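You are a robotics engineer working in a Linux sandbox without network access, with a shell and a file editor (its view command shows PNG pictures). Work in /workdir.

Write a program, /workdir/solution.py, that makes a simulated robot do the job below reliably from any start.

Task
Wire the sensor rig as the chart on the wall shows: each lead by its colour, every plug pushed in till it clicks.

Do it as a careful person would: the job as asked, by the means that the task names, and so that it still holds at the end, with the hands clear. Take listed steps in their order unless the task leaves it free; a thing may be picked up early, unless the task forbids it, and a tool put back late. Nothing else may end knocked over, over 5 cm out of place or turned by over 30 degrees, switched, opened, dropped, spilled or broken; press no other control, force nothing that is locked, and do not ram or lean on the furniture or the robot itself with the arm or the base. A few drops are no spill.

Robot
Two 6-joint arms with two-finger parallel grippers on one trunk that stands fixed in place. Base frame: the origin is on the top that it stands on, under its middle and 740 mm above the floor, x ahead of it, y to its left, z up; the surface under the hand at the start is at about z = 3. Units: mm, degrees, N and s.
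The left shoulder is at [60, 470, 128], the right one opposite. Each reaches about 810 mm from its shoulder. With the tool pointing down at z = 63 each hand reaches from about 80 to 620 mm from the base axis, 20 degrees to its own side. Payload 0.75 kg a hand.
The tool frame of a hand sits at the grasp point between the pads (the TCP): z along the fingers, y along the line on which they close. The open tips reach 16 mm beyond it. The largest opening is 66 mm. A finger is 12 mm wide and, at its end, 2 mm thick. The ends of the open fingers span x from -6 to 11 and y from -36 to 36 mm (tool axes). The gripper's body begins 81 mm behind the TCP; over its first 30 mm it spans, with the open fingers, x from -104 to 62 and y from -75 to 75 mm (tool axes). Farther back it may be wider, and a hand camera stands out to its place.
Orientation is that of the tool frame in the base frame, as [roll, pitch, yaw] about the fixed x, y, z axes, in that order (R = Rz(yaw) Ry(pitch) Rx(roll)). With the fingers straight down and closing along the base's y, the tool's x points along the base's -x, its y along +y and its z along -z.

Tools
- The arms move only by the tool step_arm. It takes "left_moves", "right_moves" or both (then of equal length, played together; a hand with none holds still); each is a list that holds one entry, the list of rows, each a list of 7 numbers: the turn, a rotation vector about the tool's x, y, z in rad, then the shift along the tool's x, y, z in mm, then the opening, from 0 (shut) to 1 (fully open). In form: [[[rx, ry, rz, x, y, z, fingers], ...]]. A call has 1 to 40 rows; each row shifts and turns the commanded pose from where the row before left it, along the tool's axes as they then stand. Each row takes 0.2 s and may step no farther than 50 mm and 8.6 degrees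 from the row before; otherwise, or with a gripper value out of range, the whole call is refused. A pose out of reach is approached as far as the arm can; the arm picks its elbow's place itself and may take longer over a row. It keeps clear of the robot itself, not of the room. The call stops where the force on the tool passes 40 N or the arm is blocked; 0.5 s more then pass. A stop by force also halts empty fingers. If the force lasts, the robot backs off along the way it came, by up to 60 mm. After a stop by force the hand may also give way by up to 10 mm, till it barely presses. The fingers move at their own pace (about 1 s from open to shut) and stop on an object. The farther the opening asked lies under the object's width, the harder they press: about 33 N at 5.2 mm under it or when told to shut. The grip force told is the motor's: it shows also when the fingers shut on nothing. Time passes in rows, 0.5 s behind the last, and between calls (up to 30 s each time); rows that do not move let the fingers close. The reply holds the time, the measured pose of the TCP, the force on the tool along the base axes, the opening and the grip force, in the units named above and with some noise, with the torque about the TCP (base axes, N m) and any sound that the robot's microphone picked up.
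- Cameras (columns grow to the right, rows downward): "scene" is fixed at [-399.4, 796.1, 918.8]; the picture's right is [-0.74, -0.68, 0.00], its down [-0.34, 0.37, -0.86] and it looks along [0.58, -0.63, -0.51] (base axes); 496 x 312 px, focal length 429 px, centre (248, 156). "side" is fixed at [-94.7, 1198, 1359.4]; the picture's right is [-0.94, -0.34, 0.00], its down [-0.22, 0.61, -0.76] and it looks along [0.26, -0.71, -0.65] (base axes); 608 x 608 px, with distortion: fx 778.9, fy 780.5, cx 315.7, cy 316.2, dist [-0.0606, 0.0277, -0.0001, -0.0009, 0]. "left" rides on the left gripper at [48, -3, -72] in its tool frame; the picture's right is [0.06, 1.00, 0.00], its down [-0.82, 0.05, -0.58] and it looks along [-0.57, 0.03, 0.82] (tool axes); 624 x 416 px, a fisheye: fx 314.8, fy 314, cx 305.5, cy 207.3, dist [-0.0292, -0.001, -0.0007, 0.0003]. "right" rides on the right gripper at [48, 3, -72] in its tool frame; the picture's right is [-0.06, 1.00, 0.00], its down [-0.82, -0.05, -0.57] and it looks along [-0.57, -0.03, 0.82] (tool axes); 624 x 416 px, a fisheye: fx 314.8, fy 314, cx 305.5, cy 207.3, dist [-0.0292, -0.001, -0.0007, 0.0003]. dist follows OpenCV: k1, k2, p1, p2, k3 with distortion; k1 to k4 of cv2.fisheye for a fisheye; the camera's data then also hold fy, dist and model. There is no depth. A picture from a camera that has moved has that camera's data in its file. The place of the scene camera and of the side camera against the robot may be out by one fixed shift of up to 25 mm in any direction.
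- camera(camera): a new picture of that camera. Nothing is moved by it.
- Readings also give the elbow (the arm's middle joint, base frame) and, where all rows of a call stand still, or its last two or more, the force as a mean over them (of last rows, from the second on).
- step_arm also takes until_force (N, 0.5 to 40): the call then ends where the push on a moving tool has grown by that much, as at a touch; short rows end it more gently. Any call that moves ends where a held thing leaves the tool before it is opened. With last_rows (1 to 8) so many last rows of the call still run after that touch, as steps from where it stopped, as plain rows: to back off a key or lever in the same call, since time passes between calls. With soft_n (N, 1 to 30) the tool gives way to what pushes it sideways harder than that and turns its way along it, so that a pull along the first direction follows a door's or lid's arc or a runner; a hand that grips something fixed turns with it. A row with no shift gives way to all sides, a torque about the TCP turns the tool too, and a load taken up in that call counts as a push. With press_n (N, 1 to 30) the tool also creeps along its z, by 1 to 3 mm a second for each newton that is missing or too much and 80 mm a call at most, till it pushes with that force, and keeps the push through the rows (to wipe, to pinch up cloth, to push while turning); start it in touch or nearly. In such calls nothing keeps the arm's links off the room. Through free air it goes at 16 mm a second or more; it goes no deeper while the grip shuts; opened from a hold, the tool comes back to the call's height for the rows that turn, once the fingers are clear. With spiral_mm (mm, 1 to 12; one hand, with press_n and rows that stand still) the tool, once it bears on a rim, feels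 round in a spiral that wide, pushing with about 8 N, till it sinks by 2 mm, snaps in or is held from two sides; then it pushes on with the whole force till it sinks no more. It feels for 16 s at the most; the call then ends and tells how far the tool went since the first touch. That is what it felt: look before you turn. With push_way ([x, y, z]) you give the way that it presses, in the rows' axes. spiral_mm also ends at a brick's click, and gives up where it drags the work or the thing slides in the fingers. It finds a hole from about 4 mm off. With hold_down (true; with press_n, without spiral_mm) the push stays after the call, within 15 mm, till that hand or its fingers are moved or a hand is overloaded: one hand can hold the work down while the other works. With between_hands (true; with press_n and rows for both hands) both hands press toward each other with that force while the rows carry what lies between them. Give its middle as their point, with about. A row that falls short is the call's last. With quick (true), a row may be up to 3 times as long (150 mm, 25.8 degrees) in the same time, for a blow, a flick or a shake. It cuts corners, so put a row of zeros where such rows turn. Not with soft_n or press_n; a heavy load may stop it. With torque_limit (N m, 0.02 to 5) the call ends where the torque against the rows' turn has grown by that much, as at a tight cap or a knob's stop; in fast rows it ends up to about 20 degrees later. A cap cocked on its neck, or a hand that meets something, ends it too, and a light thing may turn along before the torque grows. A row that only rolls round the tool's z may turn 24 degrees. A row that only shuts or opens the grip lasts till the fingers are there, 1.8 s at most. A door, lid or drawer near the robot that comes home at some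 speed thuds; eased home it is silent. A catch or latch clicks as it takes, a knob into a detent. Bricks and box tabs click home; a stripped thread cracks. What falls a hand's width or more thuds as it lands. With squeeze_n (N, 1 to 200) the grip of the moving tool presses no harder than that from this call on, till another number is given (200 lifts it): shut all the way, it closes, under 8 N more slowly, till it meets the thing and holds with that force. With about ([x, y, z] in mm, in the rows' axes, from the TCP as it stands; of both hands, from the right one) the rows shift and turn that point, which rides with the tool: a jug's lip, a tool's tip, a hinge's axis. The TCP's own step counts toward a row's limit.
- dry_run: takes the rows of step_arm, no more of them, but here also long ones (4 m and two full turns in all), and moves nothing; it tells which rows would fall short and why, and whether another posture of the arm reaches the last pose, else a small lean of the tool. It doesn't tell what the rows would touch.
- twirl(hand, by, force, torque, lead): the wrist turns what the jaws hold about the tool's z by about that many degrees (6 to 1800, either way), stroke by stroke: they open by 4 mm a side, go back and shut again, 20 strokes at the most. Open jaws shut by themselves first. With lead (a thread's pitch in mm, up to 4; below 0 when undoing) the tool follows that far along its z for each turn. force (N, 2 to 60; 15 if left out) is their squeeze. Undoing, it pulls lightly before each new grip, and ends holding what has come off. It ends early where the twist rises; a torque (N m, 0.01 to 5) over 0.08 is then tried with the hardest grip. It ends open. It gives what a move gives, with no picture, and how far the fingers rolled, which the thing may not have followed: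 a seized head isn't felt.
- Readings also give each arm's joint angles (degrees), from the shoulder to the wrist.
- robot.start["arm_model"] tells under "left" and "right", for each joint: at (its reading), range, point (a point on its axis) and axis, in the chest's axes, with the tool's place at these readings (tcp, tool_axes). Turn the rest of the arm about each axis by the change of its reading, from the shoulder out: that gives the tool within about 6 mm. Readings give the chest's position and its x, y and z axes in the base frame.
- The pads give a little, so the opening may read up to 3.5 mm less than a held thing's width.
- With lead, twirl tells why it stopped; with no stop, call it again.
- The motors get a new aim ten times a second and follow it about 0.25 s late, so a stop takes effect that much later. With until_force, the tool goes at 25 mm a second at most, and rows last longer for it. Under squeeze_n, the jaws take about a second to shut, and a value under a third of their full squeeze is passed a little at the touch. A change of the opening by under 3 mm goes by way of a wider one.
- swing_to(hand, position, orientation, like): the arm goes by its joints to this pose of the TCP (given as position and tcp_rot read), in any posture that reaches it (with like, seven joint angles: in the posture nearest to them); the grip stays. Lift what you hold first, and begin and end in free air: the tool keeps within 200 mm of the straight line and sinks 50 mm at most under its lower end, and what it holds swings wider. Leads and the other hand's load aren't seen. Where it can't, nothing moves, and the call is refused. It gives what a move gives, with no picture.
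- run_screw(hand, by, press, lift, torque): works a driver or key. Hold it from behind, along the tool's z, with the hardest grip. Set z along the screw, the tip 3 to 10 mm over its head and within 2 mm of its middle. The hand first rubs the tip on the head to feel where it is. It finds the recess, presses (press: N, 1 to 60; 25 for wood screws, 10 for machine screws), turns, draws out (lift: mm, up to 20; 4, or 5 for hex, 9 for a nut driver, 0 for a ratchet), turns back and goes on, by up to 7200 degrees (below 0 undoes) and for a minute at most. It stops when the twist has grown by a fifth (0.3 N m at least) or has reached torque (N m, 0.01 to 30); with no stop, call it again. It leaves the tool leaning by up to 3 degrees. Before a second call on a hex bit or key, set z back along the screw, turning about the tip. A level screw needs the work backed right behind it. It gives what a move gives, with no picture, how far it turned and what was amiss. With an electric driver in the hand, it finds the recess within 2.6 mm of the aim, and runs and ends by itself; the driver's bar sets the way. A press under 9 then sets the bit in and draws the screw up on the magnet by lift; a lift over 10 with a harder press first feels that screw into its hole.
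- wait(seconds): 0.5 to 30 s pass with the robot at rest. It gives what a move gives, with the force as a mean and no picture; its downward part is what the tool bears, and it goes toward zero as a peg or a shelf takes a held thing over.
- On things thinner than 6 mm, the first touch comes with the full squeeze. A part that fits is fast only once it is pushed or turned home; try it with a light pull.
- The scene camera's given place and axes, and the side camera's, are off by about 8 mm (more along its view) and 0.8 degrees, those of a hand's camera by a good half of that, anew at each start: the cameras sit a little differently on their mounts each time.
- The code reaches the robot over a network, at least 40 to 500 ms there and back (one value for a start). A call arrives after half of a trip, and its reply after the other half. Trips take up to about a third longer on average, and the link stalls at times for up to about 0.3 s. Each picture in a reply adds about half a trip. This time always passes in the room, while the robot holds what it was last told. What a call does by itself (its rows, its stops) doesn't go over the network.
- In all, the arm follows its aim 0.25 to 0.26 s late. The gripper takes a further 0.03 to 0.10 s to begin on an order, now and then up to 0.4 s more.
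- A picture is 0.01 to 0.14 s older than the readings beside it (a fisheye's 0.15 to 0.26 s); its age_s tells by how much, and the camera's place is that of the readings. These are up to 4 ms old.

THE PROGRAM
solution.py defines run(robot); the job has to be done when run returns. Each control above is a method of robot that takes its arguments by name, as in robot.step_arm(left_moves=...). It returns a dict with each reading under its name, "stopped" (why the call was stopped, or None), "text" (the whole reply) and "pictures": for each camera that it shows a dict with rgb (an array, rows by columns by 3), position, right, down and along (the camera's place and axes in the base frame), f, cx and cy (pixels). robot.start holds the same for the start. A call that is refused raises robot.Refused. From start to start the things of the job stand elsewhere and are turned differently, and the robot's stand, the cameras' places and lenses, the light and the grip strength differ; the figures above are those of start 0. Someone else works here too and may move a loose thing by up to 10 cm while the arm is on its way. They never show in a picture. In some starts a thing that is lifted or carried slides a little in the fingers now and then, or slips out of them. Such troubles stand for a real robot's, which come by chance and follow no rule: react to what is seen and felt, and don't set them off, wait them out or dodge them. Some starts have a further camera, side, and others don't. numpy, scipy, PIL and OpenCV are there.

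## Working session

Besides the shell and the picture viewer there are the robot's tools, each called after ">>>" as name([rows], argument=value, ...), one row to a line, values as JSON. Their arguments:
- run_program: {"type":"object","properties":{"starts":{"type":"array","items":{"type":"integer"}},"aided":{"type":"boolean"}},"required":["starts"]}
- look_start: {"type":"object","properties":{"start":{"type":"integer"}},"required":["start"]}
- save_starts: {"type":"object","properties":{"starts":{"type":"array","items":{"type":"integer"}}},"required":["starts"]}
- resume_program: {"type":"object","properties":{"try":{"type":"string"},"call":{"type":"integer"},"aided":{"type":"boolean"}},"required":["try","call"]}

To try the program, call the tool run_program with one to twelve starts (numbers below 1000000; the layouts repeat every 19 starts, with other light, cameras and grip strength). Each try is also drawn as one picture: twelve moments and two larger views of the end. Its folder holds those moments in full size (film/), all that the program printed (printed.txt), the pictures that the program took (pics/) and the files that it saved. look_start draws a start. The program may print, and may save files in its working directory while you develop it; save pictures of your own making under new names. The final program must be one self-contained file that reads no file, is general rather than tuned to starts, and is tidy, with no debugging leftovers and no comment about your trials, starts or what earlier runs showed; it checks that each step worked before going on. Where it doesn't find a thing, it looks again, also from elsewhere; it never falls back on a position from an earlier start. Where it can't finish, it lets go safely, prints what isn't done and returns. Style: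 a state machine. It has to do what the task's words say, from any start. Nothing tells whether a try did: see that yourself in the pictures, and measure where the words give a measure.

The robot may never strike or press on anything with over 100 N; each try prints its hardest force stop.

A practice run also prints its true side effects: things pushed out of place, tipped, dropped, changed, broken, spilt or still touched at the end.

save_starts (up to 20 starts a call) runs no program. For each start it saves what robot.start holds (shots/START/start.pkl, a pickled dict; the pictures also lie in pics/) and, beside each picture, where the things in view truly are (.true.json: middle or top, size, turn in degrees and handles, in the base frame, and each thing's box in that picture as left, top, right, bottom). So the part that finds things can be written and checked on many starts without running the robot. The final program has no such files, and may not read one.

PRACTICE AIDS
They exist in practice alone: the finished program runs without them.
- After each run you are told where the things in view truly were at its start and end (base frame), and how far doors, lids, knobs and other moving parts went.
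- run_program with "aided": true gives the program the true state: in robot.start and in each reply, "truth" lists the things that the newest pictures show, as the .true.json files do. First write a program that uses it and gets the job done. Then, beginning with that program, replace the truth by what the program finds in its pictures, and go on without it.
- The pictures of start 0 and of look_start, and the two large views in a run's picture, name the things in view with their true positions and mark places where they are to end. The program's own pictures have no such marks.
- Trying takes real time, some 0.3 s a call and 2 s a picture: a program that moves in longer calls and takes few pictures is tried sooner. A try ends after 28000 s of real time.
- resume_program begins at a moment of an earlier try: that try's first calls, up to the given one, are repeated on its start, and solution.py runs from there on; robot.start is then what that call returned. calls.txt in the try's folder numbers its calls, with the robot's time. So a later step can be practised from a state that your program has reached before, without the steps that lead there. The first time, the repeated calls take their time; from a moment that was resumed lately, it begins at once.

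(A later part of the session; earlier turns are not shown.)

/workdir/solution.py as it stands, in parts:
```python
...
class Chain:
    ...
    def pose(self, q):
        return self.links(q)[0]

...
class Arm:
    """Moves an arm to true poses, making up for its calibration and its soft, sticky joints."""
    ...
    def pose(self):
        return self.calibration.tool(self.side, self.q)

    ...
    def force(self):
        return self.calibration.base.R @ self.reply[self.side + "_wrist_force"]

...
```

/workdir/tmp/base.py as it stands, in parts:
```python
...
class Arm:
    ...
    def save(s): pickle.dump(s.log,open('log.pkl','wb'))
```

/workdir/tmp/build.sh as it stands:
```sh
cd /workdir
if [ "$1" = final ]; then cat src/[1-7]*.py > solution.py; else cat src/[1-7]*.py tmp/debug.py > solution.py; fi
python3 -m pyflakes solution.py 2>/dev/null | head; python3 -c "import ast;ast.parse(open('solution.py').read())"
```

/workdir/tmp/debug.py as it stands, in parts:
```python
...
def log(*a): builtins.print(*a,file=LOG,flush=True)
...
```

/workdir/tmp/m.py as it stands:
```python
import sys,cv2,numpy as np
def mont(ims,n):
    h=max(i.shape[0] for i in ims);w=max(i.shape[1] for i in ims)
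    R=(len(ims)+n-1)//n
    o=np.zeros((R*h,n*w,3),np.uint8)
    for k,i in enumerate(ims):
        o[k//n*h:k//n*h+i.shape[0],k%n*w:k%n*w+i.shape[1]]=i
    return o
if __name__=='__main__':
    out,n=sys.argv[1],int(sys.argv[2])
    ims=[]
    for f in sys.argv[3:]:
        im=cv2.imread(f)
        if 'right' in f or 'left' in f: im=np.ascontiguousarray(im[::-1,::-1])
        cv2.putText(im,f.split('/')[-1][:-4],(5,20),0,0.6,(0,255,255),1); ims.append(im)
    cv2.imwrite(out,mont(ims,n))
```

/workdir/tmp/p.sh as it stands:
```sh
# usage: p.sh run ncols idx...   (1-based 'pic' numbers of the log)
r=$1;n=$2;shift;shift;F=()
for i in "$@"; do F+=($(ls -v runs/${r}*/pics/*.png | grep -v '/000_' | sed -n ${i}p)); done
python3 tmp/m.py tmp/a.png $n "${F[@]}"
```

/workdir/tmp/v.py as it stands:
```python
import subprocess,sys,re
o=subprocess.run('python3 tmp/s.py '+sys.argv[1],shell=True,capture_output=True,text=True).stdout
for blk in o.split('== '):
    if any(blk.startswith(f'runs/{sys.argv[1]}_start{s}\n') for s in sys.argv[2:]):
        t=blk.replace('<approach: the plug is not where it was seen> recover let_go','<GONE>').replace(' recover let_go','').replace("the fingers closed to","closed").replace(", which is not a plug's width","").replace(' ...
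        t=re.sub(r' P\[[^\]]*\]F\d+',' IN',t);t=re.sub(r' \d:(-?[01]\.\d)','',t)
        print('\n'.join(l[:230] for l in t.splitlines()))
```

View /workdir/tmp/mid_600023.png

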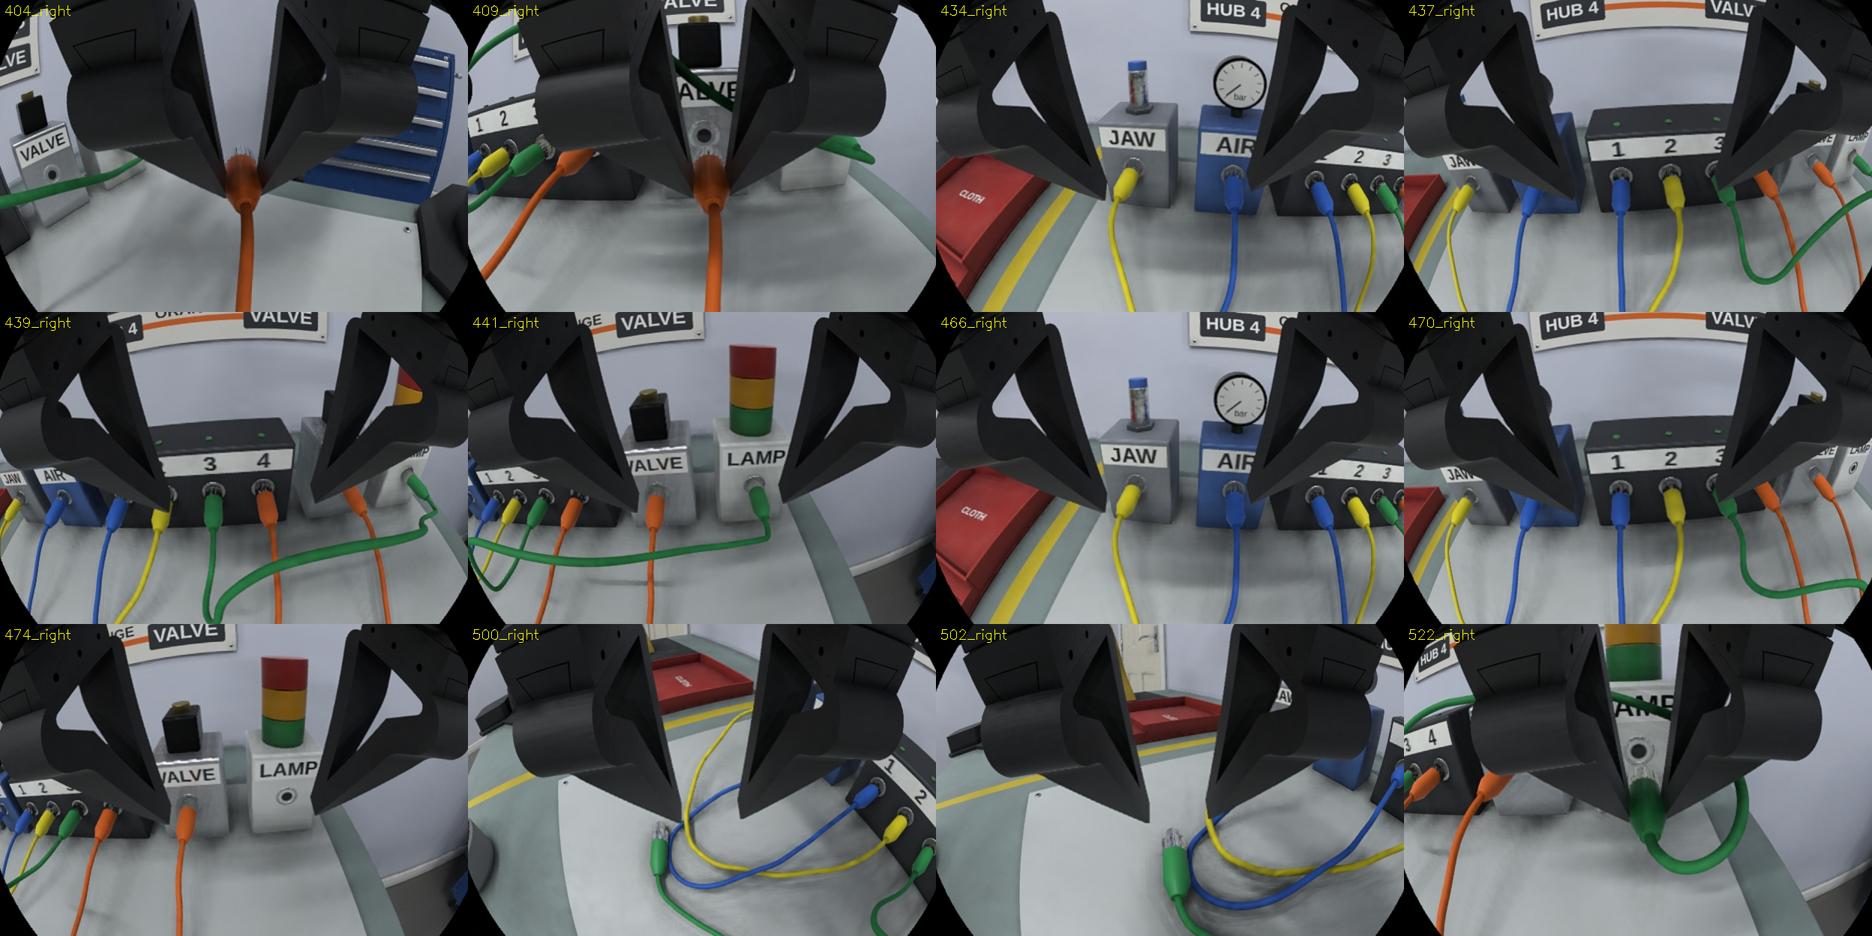

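```bash
cd /workdir && cp runs/060_start600023/printed.txt tmp/printed_600023.txt; bash tmp/build.sh && cat >> solution.py <<'E'

_send=Arm.send
def send(self,rows,rest,**o):
    a=self.pose.p.copy()
    try: return _send(self,rows,rest,**o)
    finally:
        if self.reply['stopped'] or 'pop' in str(self.reply.get('heard')):
            log('!!move',a.round(),'->',self.pose.p.round(),'rows',len(rows),'F',self.force.round(),'heard',self.reply.get('heard'),'gap',self.gap,'clock',self.reply['clock'])
Arm.send=send
E
```

```text
(no output)
```

>>> run_program(starts=[600023])

```text
start 600023: the program ran to its end; ended at 732 s after 539 calls; force stops 0; side effects: none; picture: runs/061_start600023/film.png
truly, at the start (base frame, mm): yellow lead middle [260.0, -75.0, 6.0]; yellow plug middle [385.0, -97.0, 11.0], turned -119.0 degrees; yellow plug middle [344.0, -170.0, 11.0], turned -119.0 degrees; blue lead middle [251.0, 29.0, 6.0]; blue plug middle [376.0, 46.0, 11.0], turned -101.0 degrees; blue plug middle [360.0, -36.0, 11.0], turned -101.0 degrees; orange lead middle [175.0, -320.0, 6.0]; orange plug middle [299.0, -299.0, 11.0], turned -99.0 degrees; orange plug middle [286.0, -381.0, 11.0], turned -99.0 degrees; green lead middle [298.0, -327.0, 8.0]; green plug middle [402.0, -269.0, 11.0], turned -72.0 degrees; green plug middle [428.0, -349.0, 11.0], turned -71.0 degrees; small oiler middle [210.0, 180.0, 59.0], turned -90.0 degrees; marking blue tin middle [210.0, 255.0, 16.0], turned -90.0 degrees; red caddy middle [400.0, 290.0, 15.0], turned -90.0 degrees; orange oilstone middle [200.0, 338.0, 13.0], turned 0.0 degrees
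truly, at the end (base frame, mm): yellow lead middle [355.0, -69.0, 30.0]; yellow plug middle [461.0, 40.0, 52.0], turned -91.0 degrees; yellow plug middle [461.0, -178.0, 52.0], turned -90.0 degrees; blue lead middle [345.0, -87.0, 28.0]; blue plug middle [461.0, -50.0, 52.0], turned -91.0 degrees; blue plug middle [461.0, -133.0, 52.0], turned -89.0 degrees; orange lead middle [344.0, -307.0, 31.0]; orange plug middle [460.0, -268.0, 52.0], turned -89.0 degrees; orange plug middle [461.0, -350.0, 54.0], turned -90.0 degrees; green lead middle [387.0, -301.0, 63.0]; green plug middle [461.0, -223.0, 52.0], turned -90.0 degrees; green plug middle [460.0, -439.0, 53.0], turned -93.0 degrees; black loupe middle [210.0, 410.0, 20.0], turned -90.0 degrees; orange oilstone middle [200.0, 338.0, 13.0], turned 0.0 degrees; red caddy middle [400.0, 290.0, 15.0], turned -90.0 degrees; marking blue tin middle [210.0, 255.0, 16.0], turned -90.0 degrees
push: no click with the nose 6 mm in
The rig is wired as the chart shows.
```

```bash
cd /workdir; python3 tmp/v.py 061 600023; grep -n '!!' runs/061_start600023/log.txt | cut -c1-200; r(){ ls -v runs/$1*/pics/*.png | grep -v '/000_' | sed -n ${2}p; }; grep -v '^#trace' runs/061_start600023/log.txt | grep -E "green|line_up" | cut -c1-170 | head -20
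```

```text
runs/061_start600023
 find_rig pic5 read_chart pic8 prepare_left_arm <# b<y o<g>
pic16 g(-71,-67) h19>4 r p27 r0 b0 c0.8 f0.96 g14.0 IN <# b<y o<g>
pic24 y(-129,27) h-29>3 r f0.96 g13.8 IN <# o<g>
pic32 b(-113,163) h-11>2 r f0.94 g13.7 IN <# o<g y<b>
pic40 b(-96,248) h26>1 r f0.94 g13.0 IN <# o<g>
pic48 g(-44,-150) h4>7 r p27 r0 b0 c0.8 f0.94 g13.2 IN
pic56 y(-85,104) h-18>0 r c1.0 f0.93 g12.9 IN
pic61 o(-172,-101) h-9>5 r f0.83 risk0.14 <# back 12 aside 0 gap 26 err [ 1.8 -2.4  0. ]> g13.1 IN
pic66 o(-187,-200) h-54>6 r f0.94 g13.2 <push: no click with the nose 6 mm in> IN
pic70 survey 3:-2.2 6:-4.9 6:-4.6 inspect press_home
pic76 survey 3:None 6:-4.3 6:-3.9 inspect press_home
pic82 survey 3:None 6:-4.0 6:-3.3 inspect press_home lay_down let_go
pic89 o(-114,-173) h-24>6 r p42 r0 b0 c10.7 f0.93 g13.2 IN
pic93 survey 3:-2.3 inspect <The rig is wired as the chart shows.>
63:!! push: no click with the nose 6 mm in
136:!! The rig is wired as the chart shows.
28s pic8 read_chart {2: 'blue', 4: 'green', 3: 'yellow', 5: 'orange', 1: 'blue', 7: 'green', 0: 'yellow', 6: 'orange'}
62s pic16 survey green [-70.7 -66.9  10.5] h19 -> 4 right p27 r0 b0 c0.8
93s pic20 line_up entry [-3.8  0.  -0.5] bias [-0.   0.1 -0.1] hold [-12.3  -0.3  20.1] pitch 32 roll 0 F 0
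154s pic28 line_up entry [-3.3  0.5 -0.4] bias [-0.1 -0.2 -0. ] hold [-10.6  -0.2  19.8] pitch 33 roll 0 F 18
212s pic36 line_up entry [-3.1  0.1 -0.5] bias [-0.1  0.1 -0.2] hold [-12.5  -0.2  19.5] pitch 32 roll 0 F 18
272s pic44 line_up entry [-2.9 -0.7  0.4] bias [-0.1 -0.4 -0.4] hold [-10.2  -0.1  21.1] pitch 33 roll 0 F 16
300s pic48 survey green [ -43.5 -150.    10.4] h4 -> 7 right p27 r0 b0 c0.8
334s pic52 line_up entry [-1.8 -0.7  0.6] bias [-0.1  0.3 -0.4] hold [-12.8  -0.3  18.8] pitch 27 roll 0 F 16
396s pic60 line_up entry [-3.2  0.1  0.8] bias [-0.1 -0.3 -0.3] hold [-12.6  -0.2  20.6] pitch 31 roll 7 F 20
452s pic65 line_up entry [-2.7 -0.3  0.2] bias [-0.1 -0.   0. ] hold [-12.2  -0.2  20.2] pitch 32 roll 0 F 16
506s pic70 line_up entry [-1.6  0.5  0.7] bias [-0.  0. -0.] hold [-10.4  -0.4  19.6] pitch 33 roll 0 F 20
695s pic93 line_up entry [-1.7 -0.7 -0.3] bias [ 0.  -0.2  0.3] hold [-9.8 -0.4 23. ] pitch 40 roll 0 F 32
```

```bash
cd /workdir && sed -n 1,82p src/60_planning.py
```

```text
# ---------------------------------------------------------------- planning

PITCH = 32 * DEG
GRASP_GAP = 26.0
PINCH_GAP = 32.0
PINCH_FORCE = 4.0
CARRY_Z = 76.0
RELAY_COST = 12.0
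# The right arm faces the rig; the left one only helps out with plugs beyond its reach.
ARM_COST = {"right": 0.0, "left": 8.0}


def hand_points():
    """Points on the fingers, the gripper's body and its two cameras, in the tool frame."""
    sections = ((16.5, -2.5, 7.7, 1.5), (-10, -7, 14, 9.5), (-38, -12, 21, 35), (-70, -17, 28, 42))
    fingers = [(x, sign * (0.5 * GRASP_GAP + y), z) for z, far, near, thickness in sections
               for x in (far, near) for y in (0, thickness) for sign in (-1, 1)]
    blocks = (((-30, 30), (-75, -25, 25, 75), (-81, -140)), ((-104, -60), (-25, 25), (-81, -130)),
              ((35, 62), (-15, 15), (-60, -95)))
    return np.array(fingers + [point for block in blocks for point in itertools.product(*block)], float)


HAND_POINTS = hand_points()


def collides(tool, filled):
    """Whether the hand would touch the bench, the rig, the tools beside it, the wall or a plug that is in."""
    x, y, z = tool.apply(HAND_POINTS).T
    hit = (z < MAT_Z + 10) & (HAND_POINTS[:, 2] < -20) | (x > WALL_X - 15)
    hit |= (np.abs(y) < RIG_EDGE) & (x > -4) & (z < 102)
    hit |= (y > RIG_EDGE + 65) & (z < np.where(x < -200, 130, 45))
    hit |= (np.abs(np.abs(y) - 195) < 80) & (x > 12) & (z < 176)
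    for socket in filled:
        hit |= (x > -48) & (np.hypot(y - SOCKETS[socket, 1], z - SOCKETS[socket, 2]) < 11)
    return bool(hit.any())


def can_come_down(tool, filled):
    """Whether the hand gets there from above, without turning its back on the rig."""
    return tool.R[1, 1] > np.cos(110 * DEG) and not any(collides(tool.shifted(h * Z), filled) for h in range(0, 61, 12))


def centred(hold):
    """The hold once the closing fingers have brought the round plug to their middle plane."""
    ahead, left = unit(hold.R[:, 0] * (X + Z)), np.sign(hold.R[1, 1]) * Y
    return Pose(hold.p * (X + Z), np.column_stack([ahead, left, np.cross(ahead, left)]))


def make_hold(pitch, roll=0.0, backward=False, along=GRIP_AT, depth=6.0):
    """A plug's pose in the tool frame, with the fingertips reaching depth mm past its axis."""
    R = attitude(0, pitch)
    tip = np.array([-5, 0, 0.45 * GRASP_GAP * abs(np.sin(roll)) - depth])
    tool = Pose(along * X, turn(np.pi * backward * Z) @ turn(roll * X)) @ Pose(tip - R @ TIP_NEAR, R)
    return tool.inverse()


def grasp_pose(plug_pose, hold):
    """The tool's pose for a hold, kept off the mat."""
    tool = plug_pose @ hold.inverse()
    lowest = tool.apply(HAND_POINTS)[:, 2].min()
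    return tool.shifted(max(0, MAT_Z + 1.2 - lowest) * Z)


def plug_at_socket(socket, distance, R):
    """A plug's pose with its nose that far in front of a socket."""
    return Pose(SOCKETS[socket] - distance * X - NOSE_REACH * R[:, 0], R)


def plan_insertion(arm, hold, socket, filled):
    """The cost and the plug's axes for the best way to push it in with this hold."""
    best = np.inf, None
    for roll in sorted(range(-35, 36, 7), key=abs):
        cost = abs(roll) / 14
        if cost >= best[0]:
            break
        R = turn(roll * DEG * X)
        tool = plug_at_socket(socket, SEATED_RIM - NOSE_REACH, R) @ hold.inverse()
        if tool.R[0, 0] < 0 and not collides(tool, filled):
            best = min(best, (cost + arm.strain(tool), R), key=lambda option: option[0])
    return best
```

```bash
cd /workdir && bash tmp/p.sh 061_start600023 4 14 18 19 22 46 50 51 52 54 59 64 70 && python3 -c "
from PIL import Image
i=Image.open('tmp/a.png'); i.resize((1872,int(i.height*1872/i.width))).save('tmp/arch.png')"
```

```text
(no output)
```

View /workdir/tmp/arch.png

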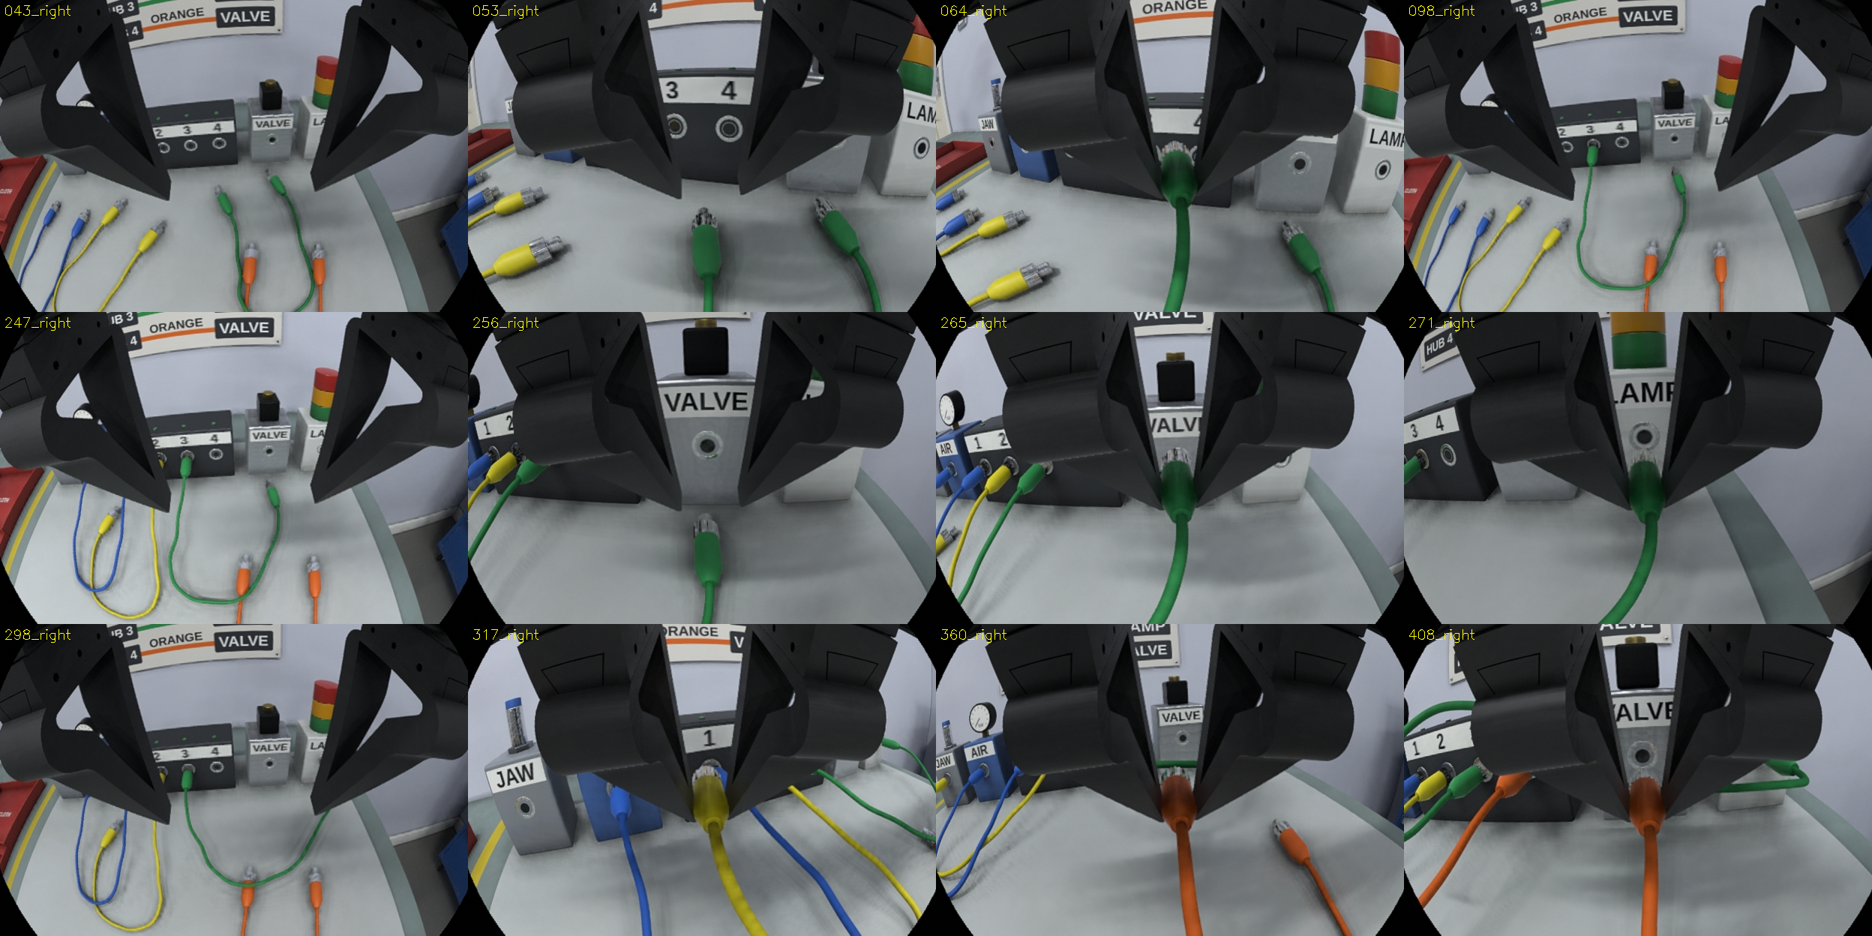

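```bash
cd /workdir && sed -n '/^def plan_side_view/,/^def plan_pull/p' src/60_planning.py; sed -n '/^def is_draped/,/^$/p' src/*.py; sed -n '/^def leads_at/,/^$/p' src/*.py; grep -n "def is_draped" -A22 src/*.py | tail -14 | cut -c1-150
```

```text
def plan_side_view(arm, tool, filled, side):
    """A pose high over a grasp and to one side of it, so that the heights of plug and leads show."""
    for aside in (-45 * side, 45 * side, 0):
        pose = Pose(offset(tool, 25, aside, 110).p, attitude(heading(-backward_of(tool)), 8 * DEG))
        if not collides(pose, filled) and arm.strain(pose) < 1:
            return pose
    return tool.shifted(95 * Z)


class Way(NamedTuple):
    """A way to get the fingers round a plug, and how likely a lead is to come under or between them.

    They land so far back from the tool's last pose to get under a lead, or so far aside to shoulder one away.
    """
    risk: float
    tool: Pose
    gap: float
    back: int
    aside: int


def swept(tools, inner, outer):
    """For each of the tool's poses, points level with the fingertips on a strip to either side of its middle."""
    strips = np.array([(x, sign * y, TIP_NEAR[2])
                       for x in range(-5, 12, 4) for sign in (-1, 1) for y in np.linspace(inner, outer, 3)])
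    return np.array([tool.apply(strips) for tool in tools])


def ways_in(grasp, plug, views, filled):
    """The ways to a plug, least risky first."""
    landings = [(back, 0) for back in range(0, 49, 12)] + [(0, aside) for aside in (-36, -27, -18, 18, 27, 36)]
    heights = np.arange(0, 51, 5)
    ways = []
    for along, gap, (back, aside) in itertools.product((0, 5, -3), (GRASP_GAP, 22), landings):
        tool = grasp_pose(plug.pose, grasp.hold(along=GRIP_AT + along))
        if not all(can_come_down(offset(tool, share * back, share * aside), filled) for share in (0.5, 1)):
            continue
        descent = [offset(tool, back, aside * (height >= 15), height) for height in heights]
        blocked = leads_at(views, swept(descent, 10.5, 0.5 * gap + 3), unseen=True)
        blocked |= leads_at(views, swept(descent, 1.5, 7.5), other_colours(plug.colour))
        bother = (back + abs(aside)) / 300 + 0.1 * bool(back or aside) + abs(along) / 60 + 0.05 * (gap < GRASP_GAP)
        ways.append(Way(blocked.mean(1) @ np.where(heights > 5, 1, 0.3) + bother, tool, gap, back, aside))
    return sorted(ways, key=lambda way: way.risk)


def plan_pull(arms, plug, views, filled, anchors, at_need):
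def is_draped(view, colour, pose):
    """Whether another lead lies on a plug."""
    points = np.array([[(x, y, 0) for x in range(-22, -1, 2)] for y in (-5, -2.5, 0, 2.5, 5)])
    return leads_at([view], pose.apply(points), other_colours(colour)).mean() > 0.12

def leads_at(views, points, colours=HUES, unseen=False):
    """Which of a 2-d array of points all the views show in the same lead's colour.

src/40_plugs.py-237-    Of two leads hooked into each other, the upper one is that which is on top nearer to the rig.
src/40_plugs.py-238-    A cut by a plug counts least, for a plug may merely hide a lead that runs beside it.
src/40_plugs.py-239-    """
src/40_plugs.py-240-    nearest = defaultdict(lambda: -np.inf)
src/40_plugs.py-241-    for view, lower in itertools.product(views, colours):
src/40_plugs.py-242-        on_mat = (np.abs(view.ground[..., 0] + 250) < 235) & (np.abs(view.ground[..., 1]) < RIG_EDGE)
src/40_plugs.py-243-        labels, _ = ndimage.label(view.coloured[lower])
src/40_plugs.py-244-        pieces = np.flatnonzero(np.bincount(labels.ravel())[1:] > 40) + 1
src/40_plugs.py-245-        between = sum(widened(labels == piece, view.lead_width + 8) for piece in pieces) > 1
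src/40_plugs.py-246-        for upper in set(colours) - {lower}:
src/40_plugs.py-247-            places = view.ground[between & on_mat & ndimage.binary_opening(view.coloured[upper])]
src/40_plugs.py-248-            if len(places) > 5:
src/40_plugs.py-249-                at_plug = sum(np.linalg.norm(places - plug.point(-17), axis=1) < 23
src/40_plugs.py-250-                              for plug in plugs if plug.colour == upper)
```

```bash
cd /workdir && grep -h -A14 "^def leads_at" src/*.py; grep -h -A8 "^def is_overhung" src/*.py; grep -l "^def is_overhung" src/*.py; sed -n '/    def take(self)/,/return self.line_up/p' src/70_job.py; ls tmp/*.py | tr '\n' ' '; grep -l "rec.pkl" tmp/*.py | head
```

```text
def leads_at(views, points, colours=HUES, unseen=False):
    """Which of a 2-d array of points all the views show in the same lead's colour.

    unseen is what a view says of points outside its picture.
    """
    shown = [[is_coloured(view.sample(view.chroma[colour], points, 255 * unseen), view.sample(view.grey, points))
              for view in views] for colour in colours]
    return np.all(shown, axis=1).any(0)


def is_overhung(views, plug):
    """Whether two views show another lead passing over a plug or over the start of its own lead."""
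    ground = plug.pose.apply(np.array([(x, y, 0) for x in range(-50, 21, 3) for y in range(-9, 10, 3)]))
    points = ground + np.arange(4, 49, 4)[:, None, None] * Z
    return leads_at(views, points, other_colours(plug.colour)).any(0).mean() > 0.2
def is_overhung(views, plug):
    """Whether two views show another lead passing over a plug or over the start of its own lead."""
    ground = plug.pose.apply(np.array([(x, y, 0) for x in range(-50, 21, 3) for y in range(-9, 10, 3)]))
    points = ground + np.arange(4, 49, 4)[:, None, None] * Z
    return leads_at(views, points, other_colours(plug.colour)).any(0).mean() > 0.2


def is_draped(view, colour, pose):
    """Whether another lead lies on a plug."""
src/40_plugs.py
    def take(self):
        """Closes the fingers on the plug and lifts it, going in and out under any lead that passes over it."""
        arm = self.arm
        self.pulled.discard(self.plug.colour)
        if not self.ways:
            raise Setback("there is no room for the fingers")
        way = self.ways[self.retries // 2 * 3 % len(self.ways)]
        arm.opening = way.gap / FULL_GAP
        self.lower(way.tool, way.back, way.aside)
        if np.linalg.norm(arm.pose.p - way.tool.p) > 9:
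            self.failed.append((self.socket, self.grasp))
            raise Setback("the hand did not get down to the plug")
        self.grip()
        if way.back or way.aside:
            arm.move(offset(arm.pose, way.back + 20 * bool(way.back), way.aside, 8), stride=10)
        self.draw_clear()
        self.measure_hold()
        return self.line_up
tmp/base.py tmp/debug.py tmp/exp_common.py tmp/exp_pull.py tmp/faults.py tmp/faults_b.py tmp/faults_c.py tmp/geo.py tmp/kin.py tmp/m.py tmp/mont.py tmp/mount.py tmp/plug0.py tmp/repro7.py tmp/repro7b.py tmp/rig0.py tmp/s.py tmp/seed.py tmp/sol_019.py tmp/sol_v42.py tmp/sol_v43.py tmp/sol_v44.py tmp/starts.py tmp/sub.py tmp/t1.py tmp/t10.py tmp/t11.py tmp/t12.py tmp/t13.py tmp/t14.py tmp/t15.py tmp/t16.py tmp/t17.py tmp/t18.py tmp/t19.py tmp/t2.py tmp/t20.py tmp/t21.py tmp/t22.py tmp/t23.py tmp/t24.py tmp/t25.py tmp/t26.py tmp/t27.py tmp/t28.py tmp/t29.py tmp/t3.py tmp/t30.py tmp/t31.py tmp/t32.py tmp/t33.py tmp/t34.py tmp/t35.py tmp/t36.py tmp/t37.py tmp/t38.py tmp/t39.py tmp/t4.py tmp/t40.py tmp/t41.py tmp/t42.py tmp/t43.py tmp/t44.py tmp/t45.py tmp/t46.py tmp/t47.py tmp/t48.py tmp/t49.py tmp/t5.py tmp/t6.py tmp/t7.py tmp/t8.py tmp/t9.py tmp/tails.py tmp/v.py tmp/w.py tmp/debug.py
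tmp/sol_019.py
tmp/t15.py
tmp/t16.py
tmp/t17.py
tmp/t22.py
tmp/t23.py
tmp/t41.py
```

```bash
cd /workdir; ls; ls src; ls runs | tail -5; cat tmp/build.sh; diff -rq src tmp/src_v44
```

```text
pics
runs
shots
solution.py
src
start0
tmp
10_geometry.py
20_calibration.py
30_rig.py
35_chart.py
40_plugs.py
50_arm.py
60_planning.py
70_job.py
060_start600022
060_start600023
060_start600024
060_start600025
061_start600023
cd /workdir
if [ "$1" = final ]; then cat src/[1-7]*.py > solution.py; else cat src/[1-7]*.py tmp/debug.py > solution.py; fi
python3 -m pyflakes solution.py 2>/dev/null | head; python3 -c "import ast;ast.parse(open('solution.py').read())"
```

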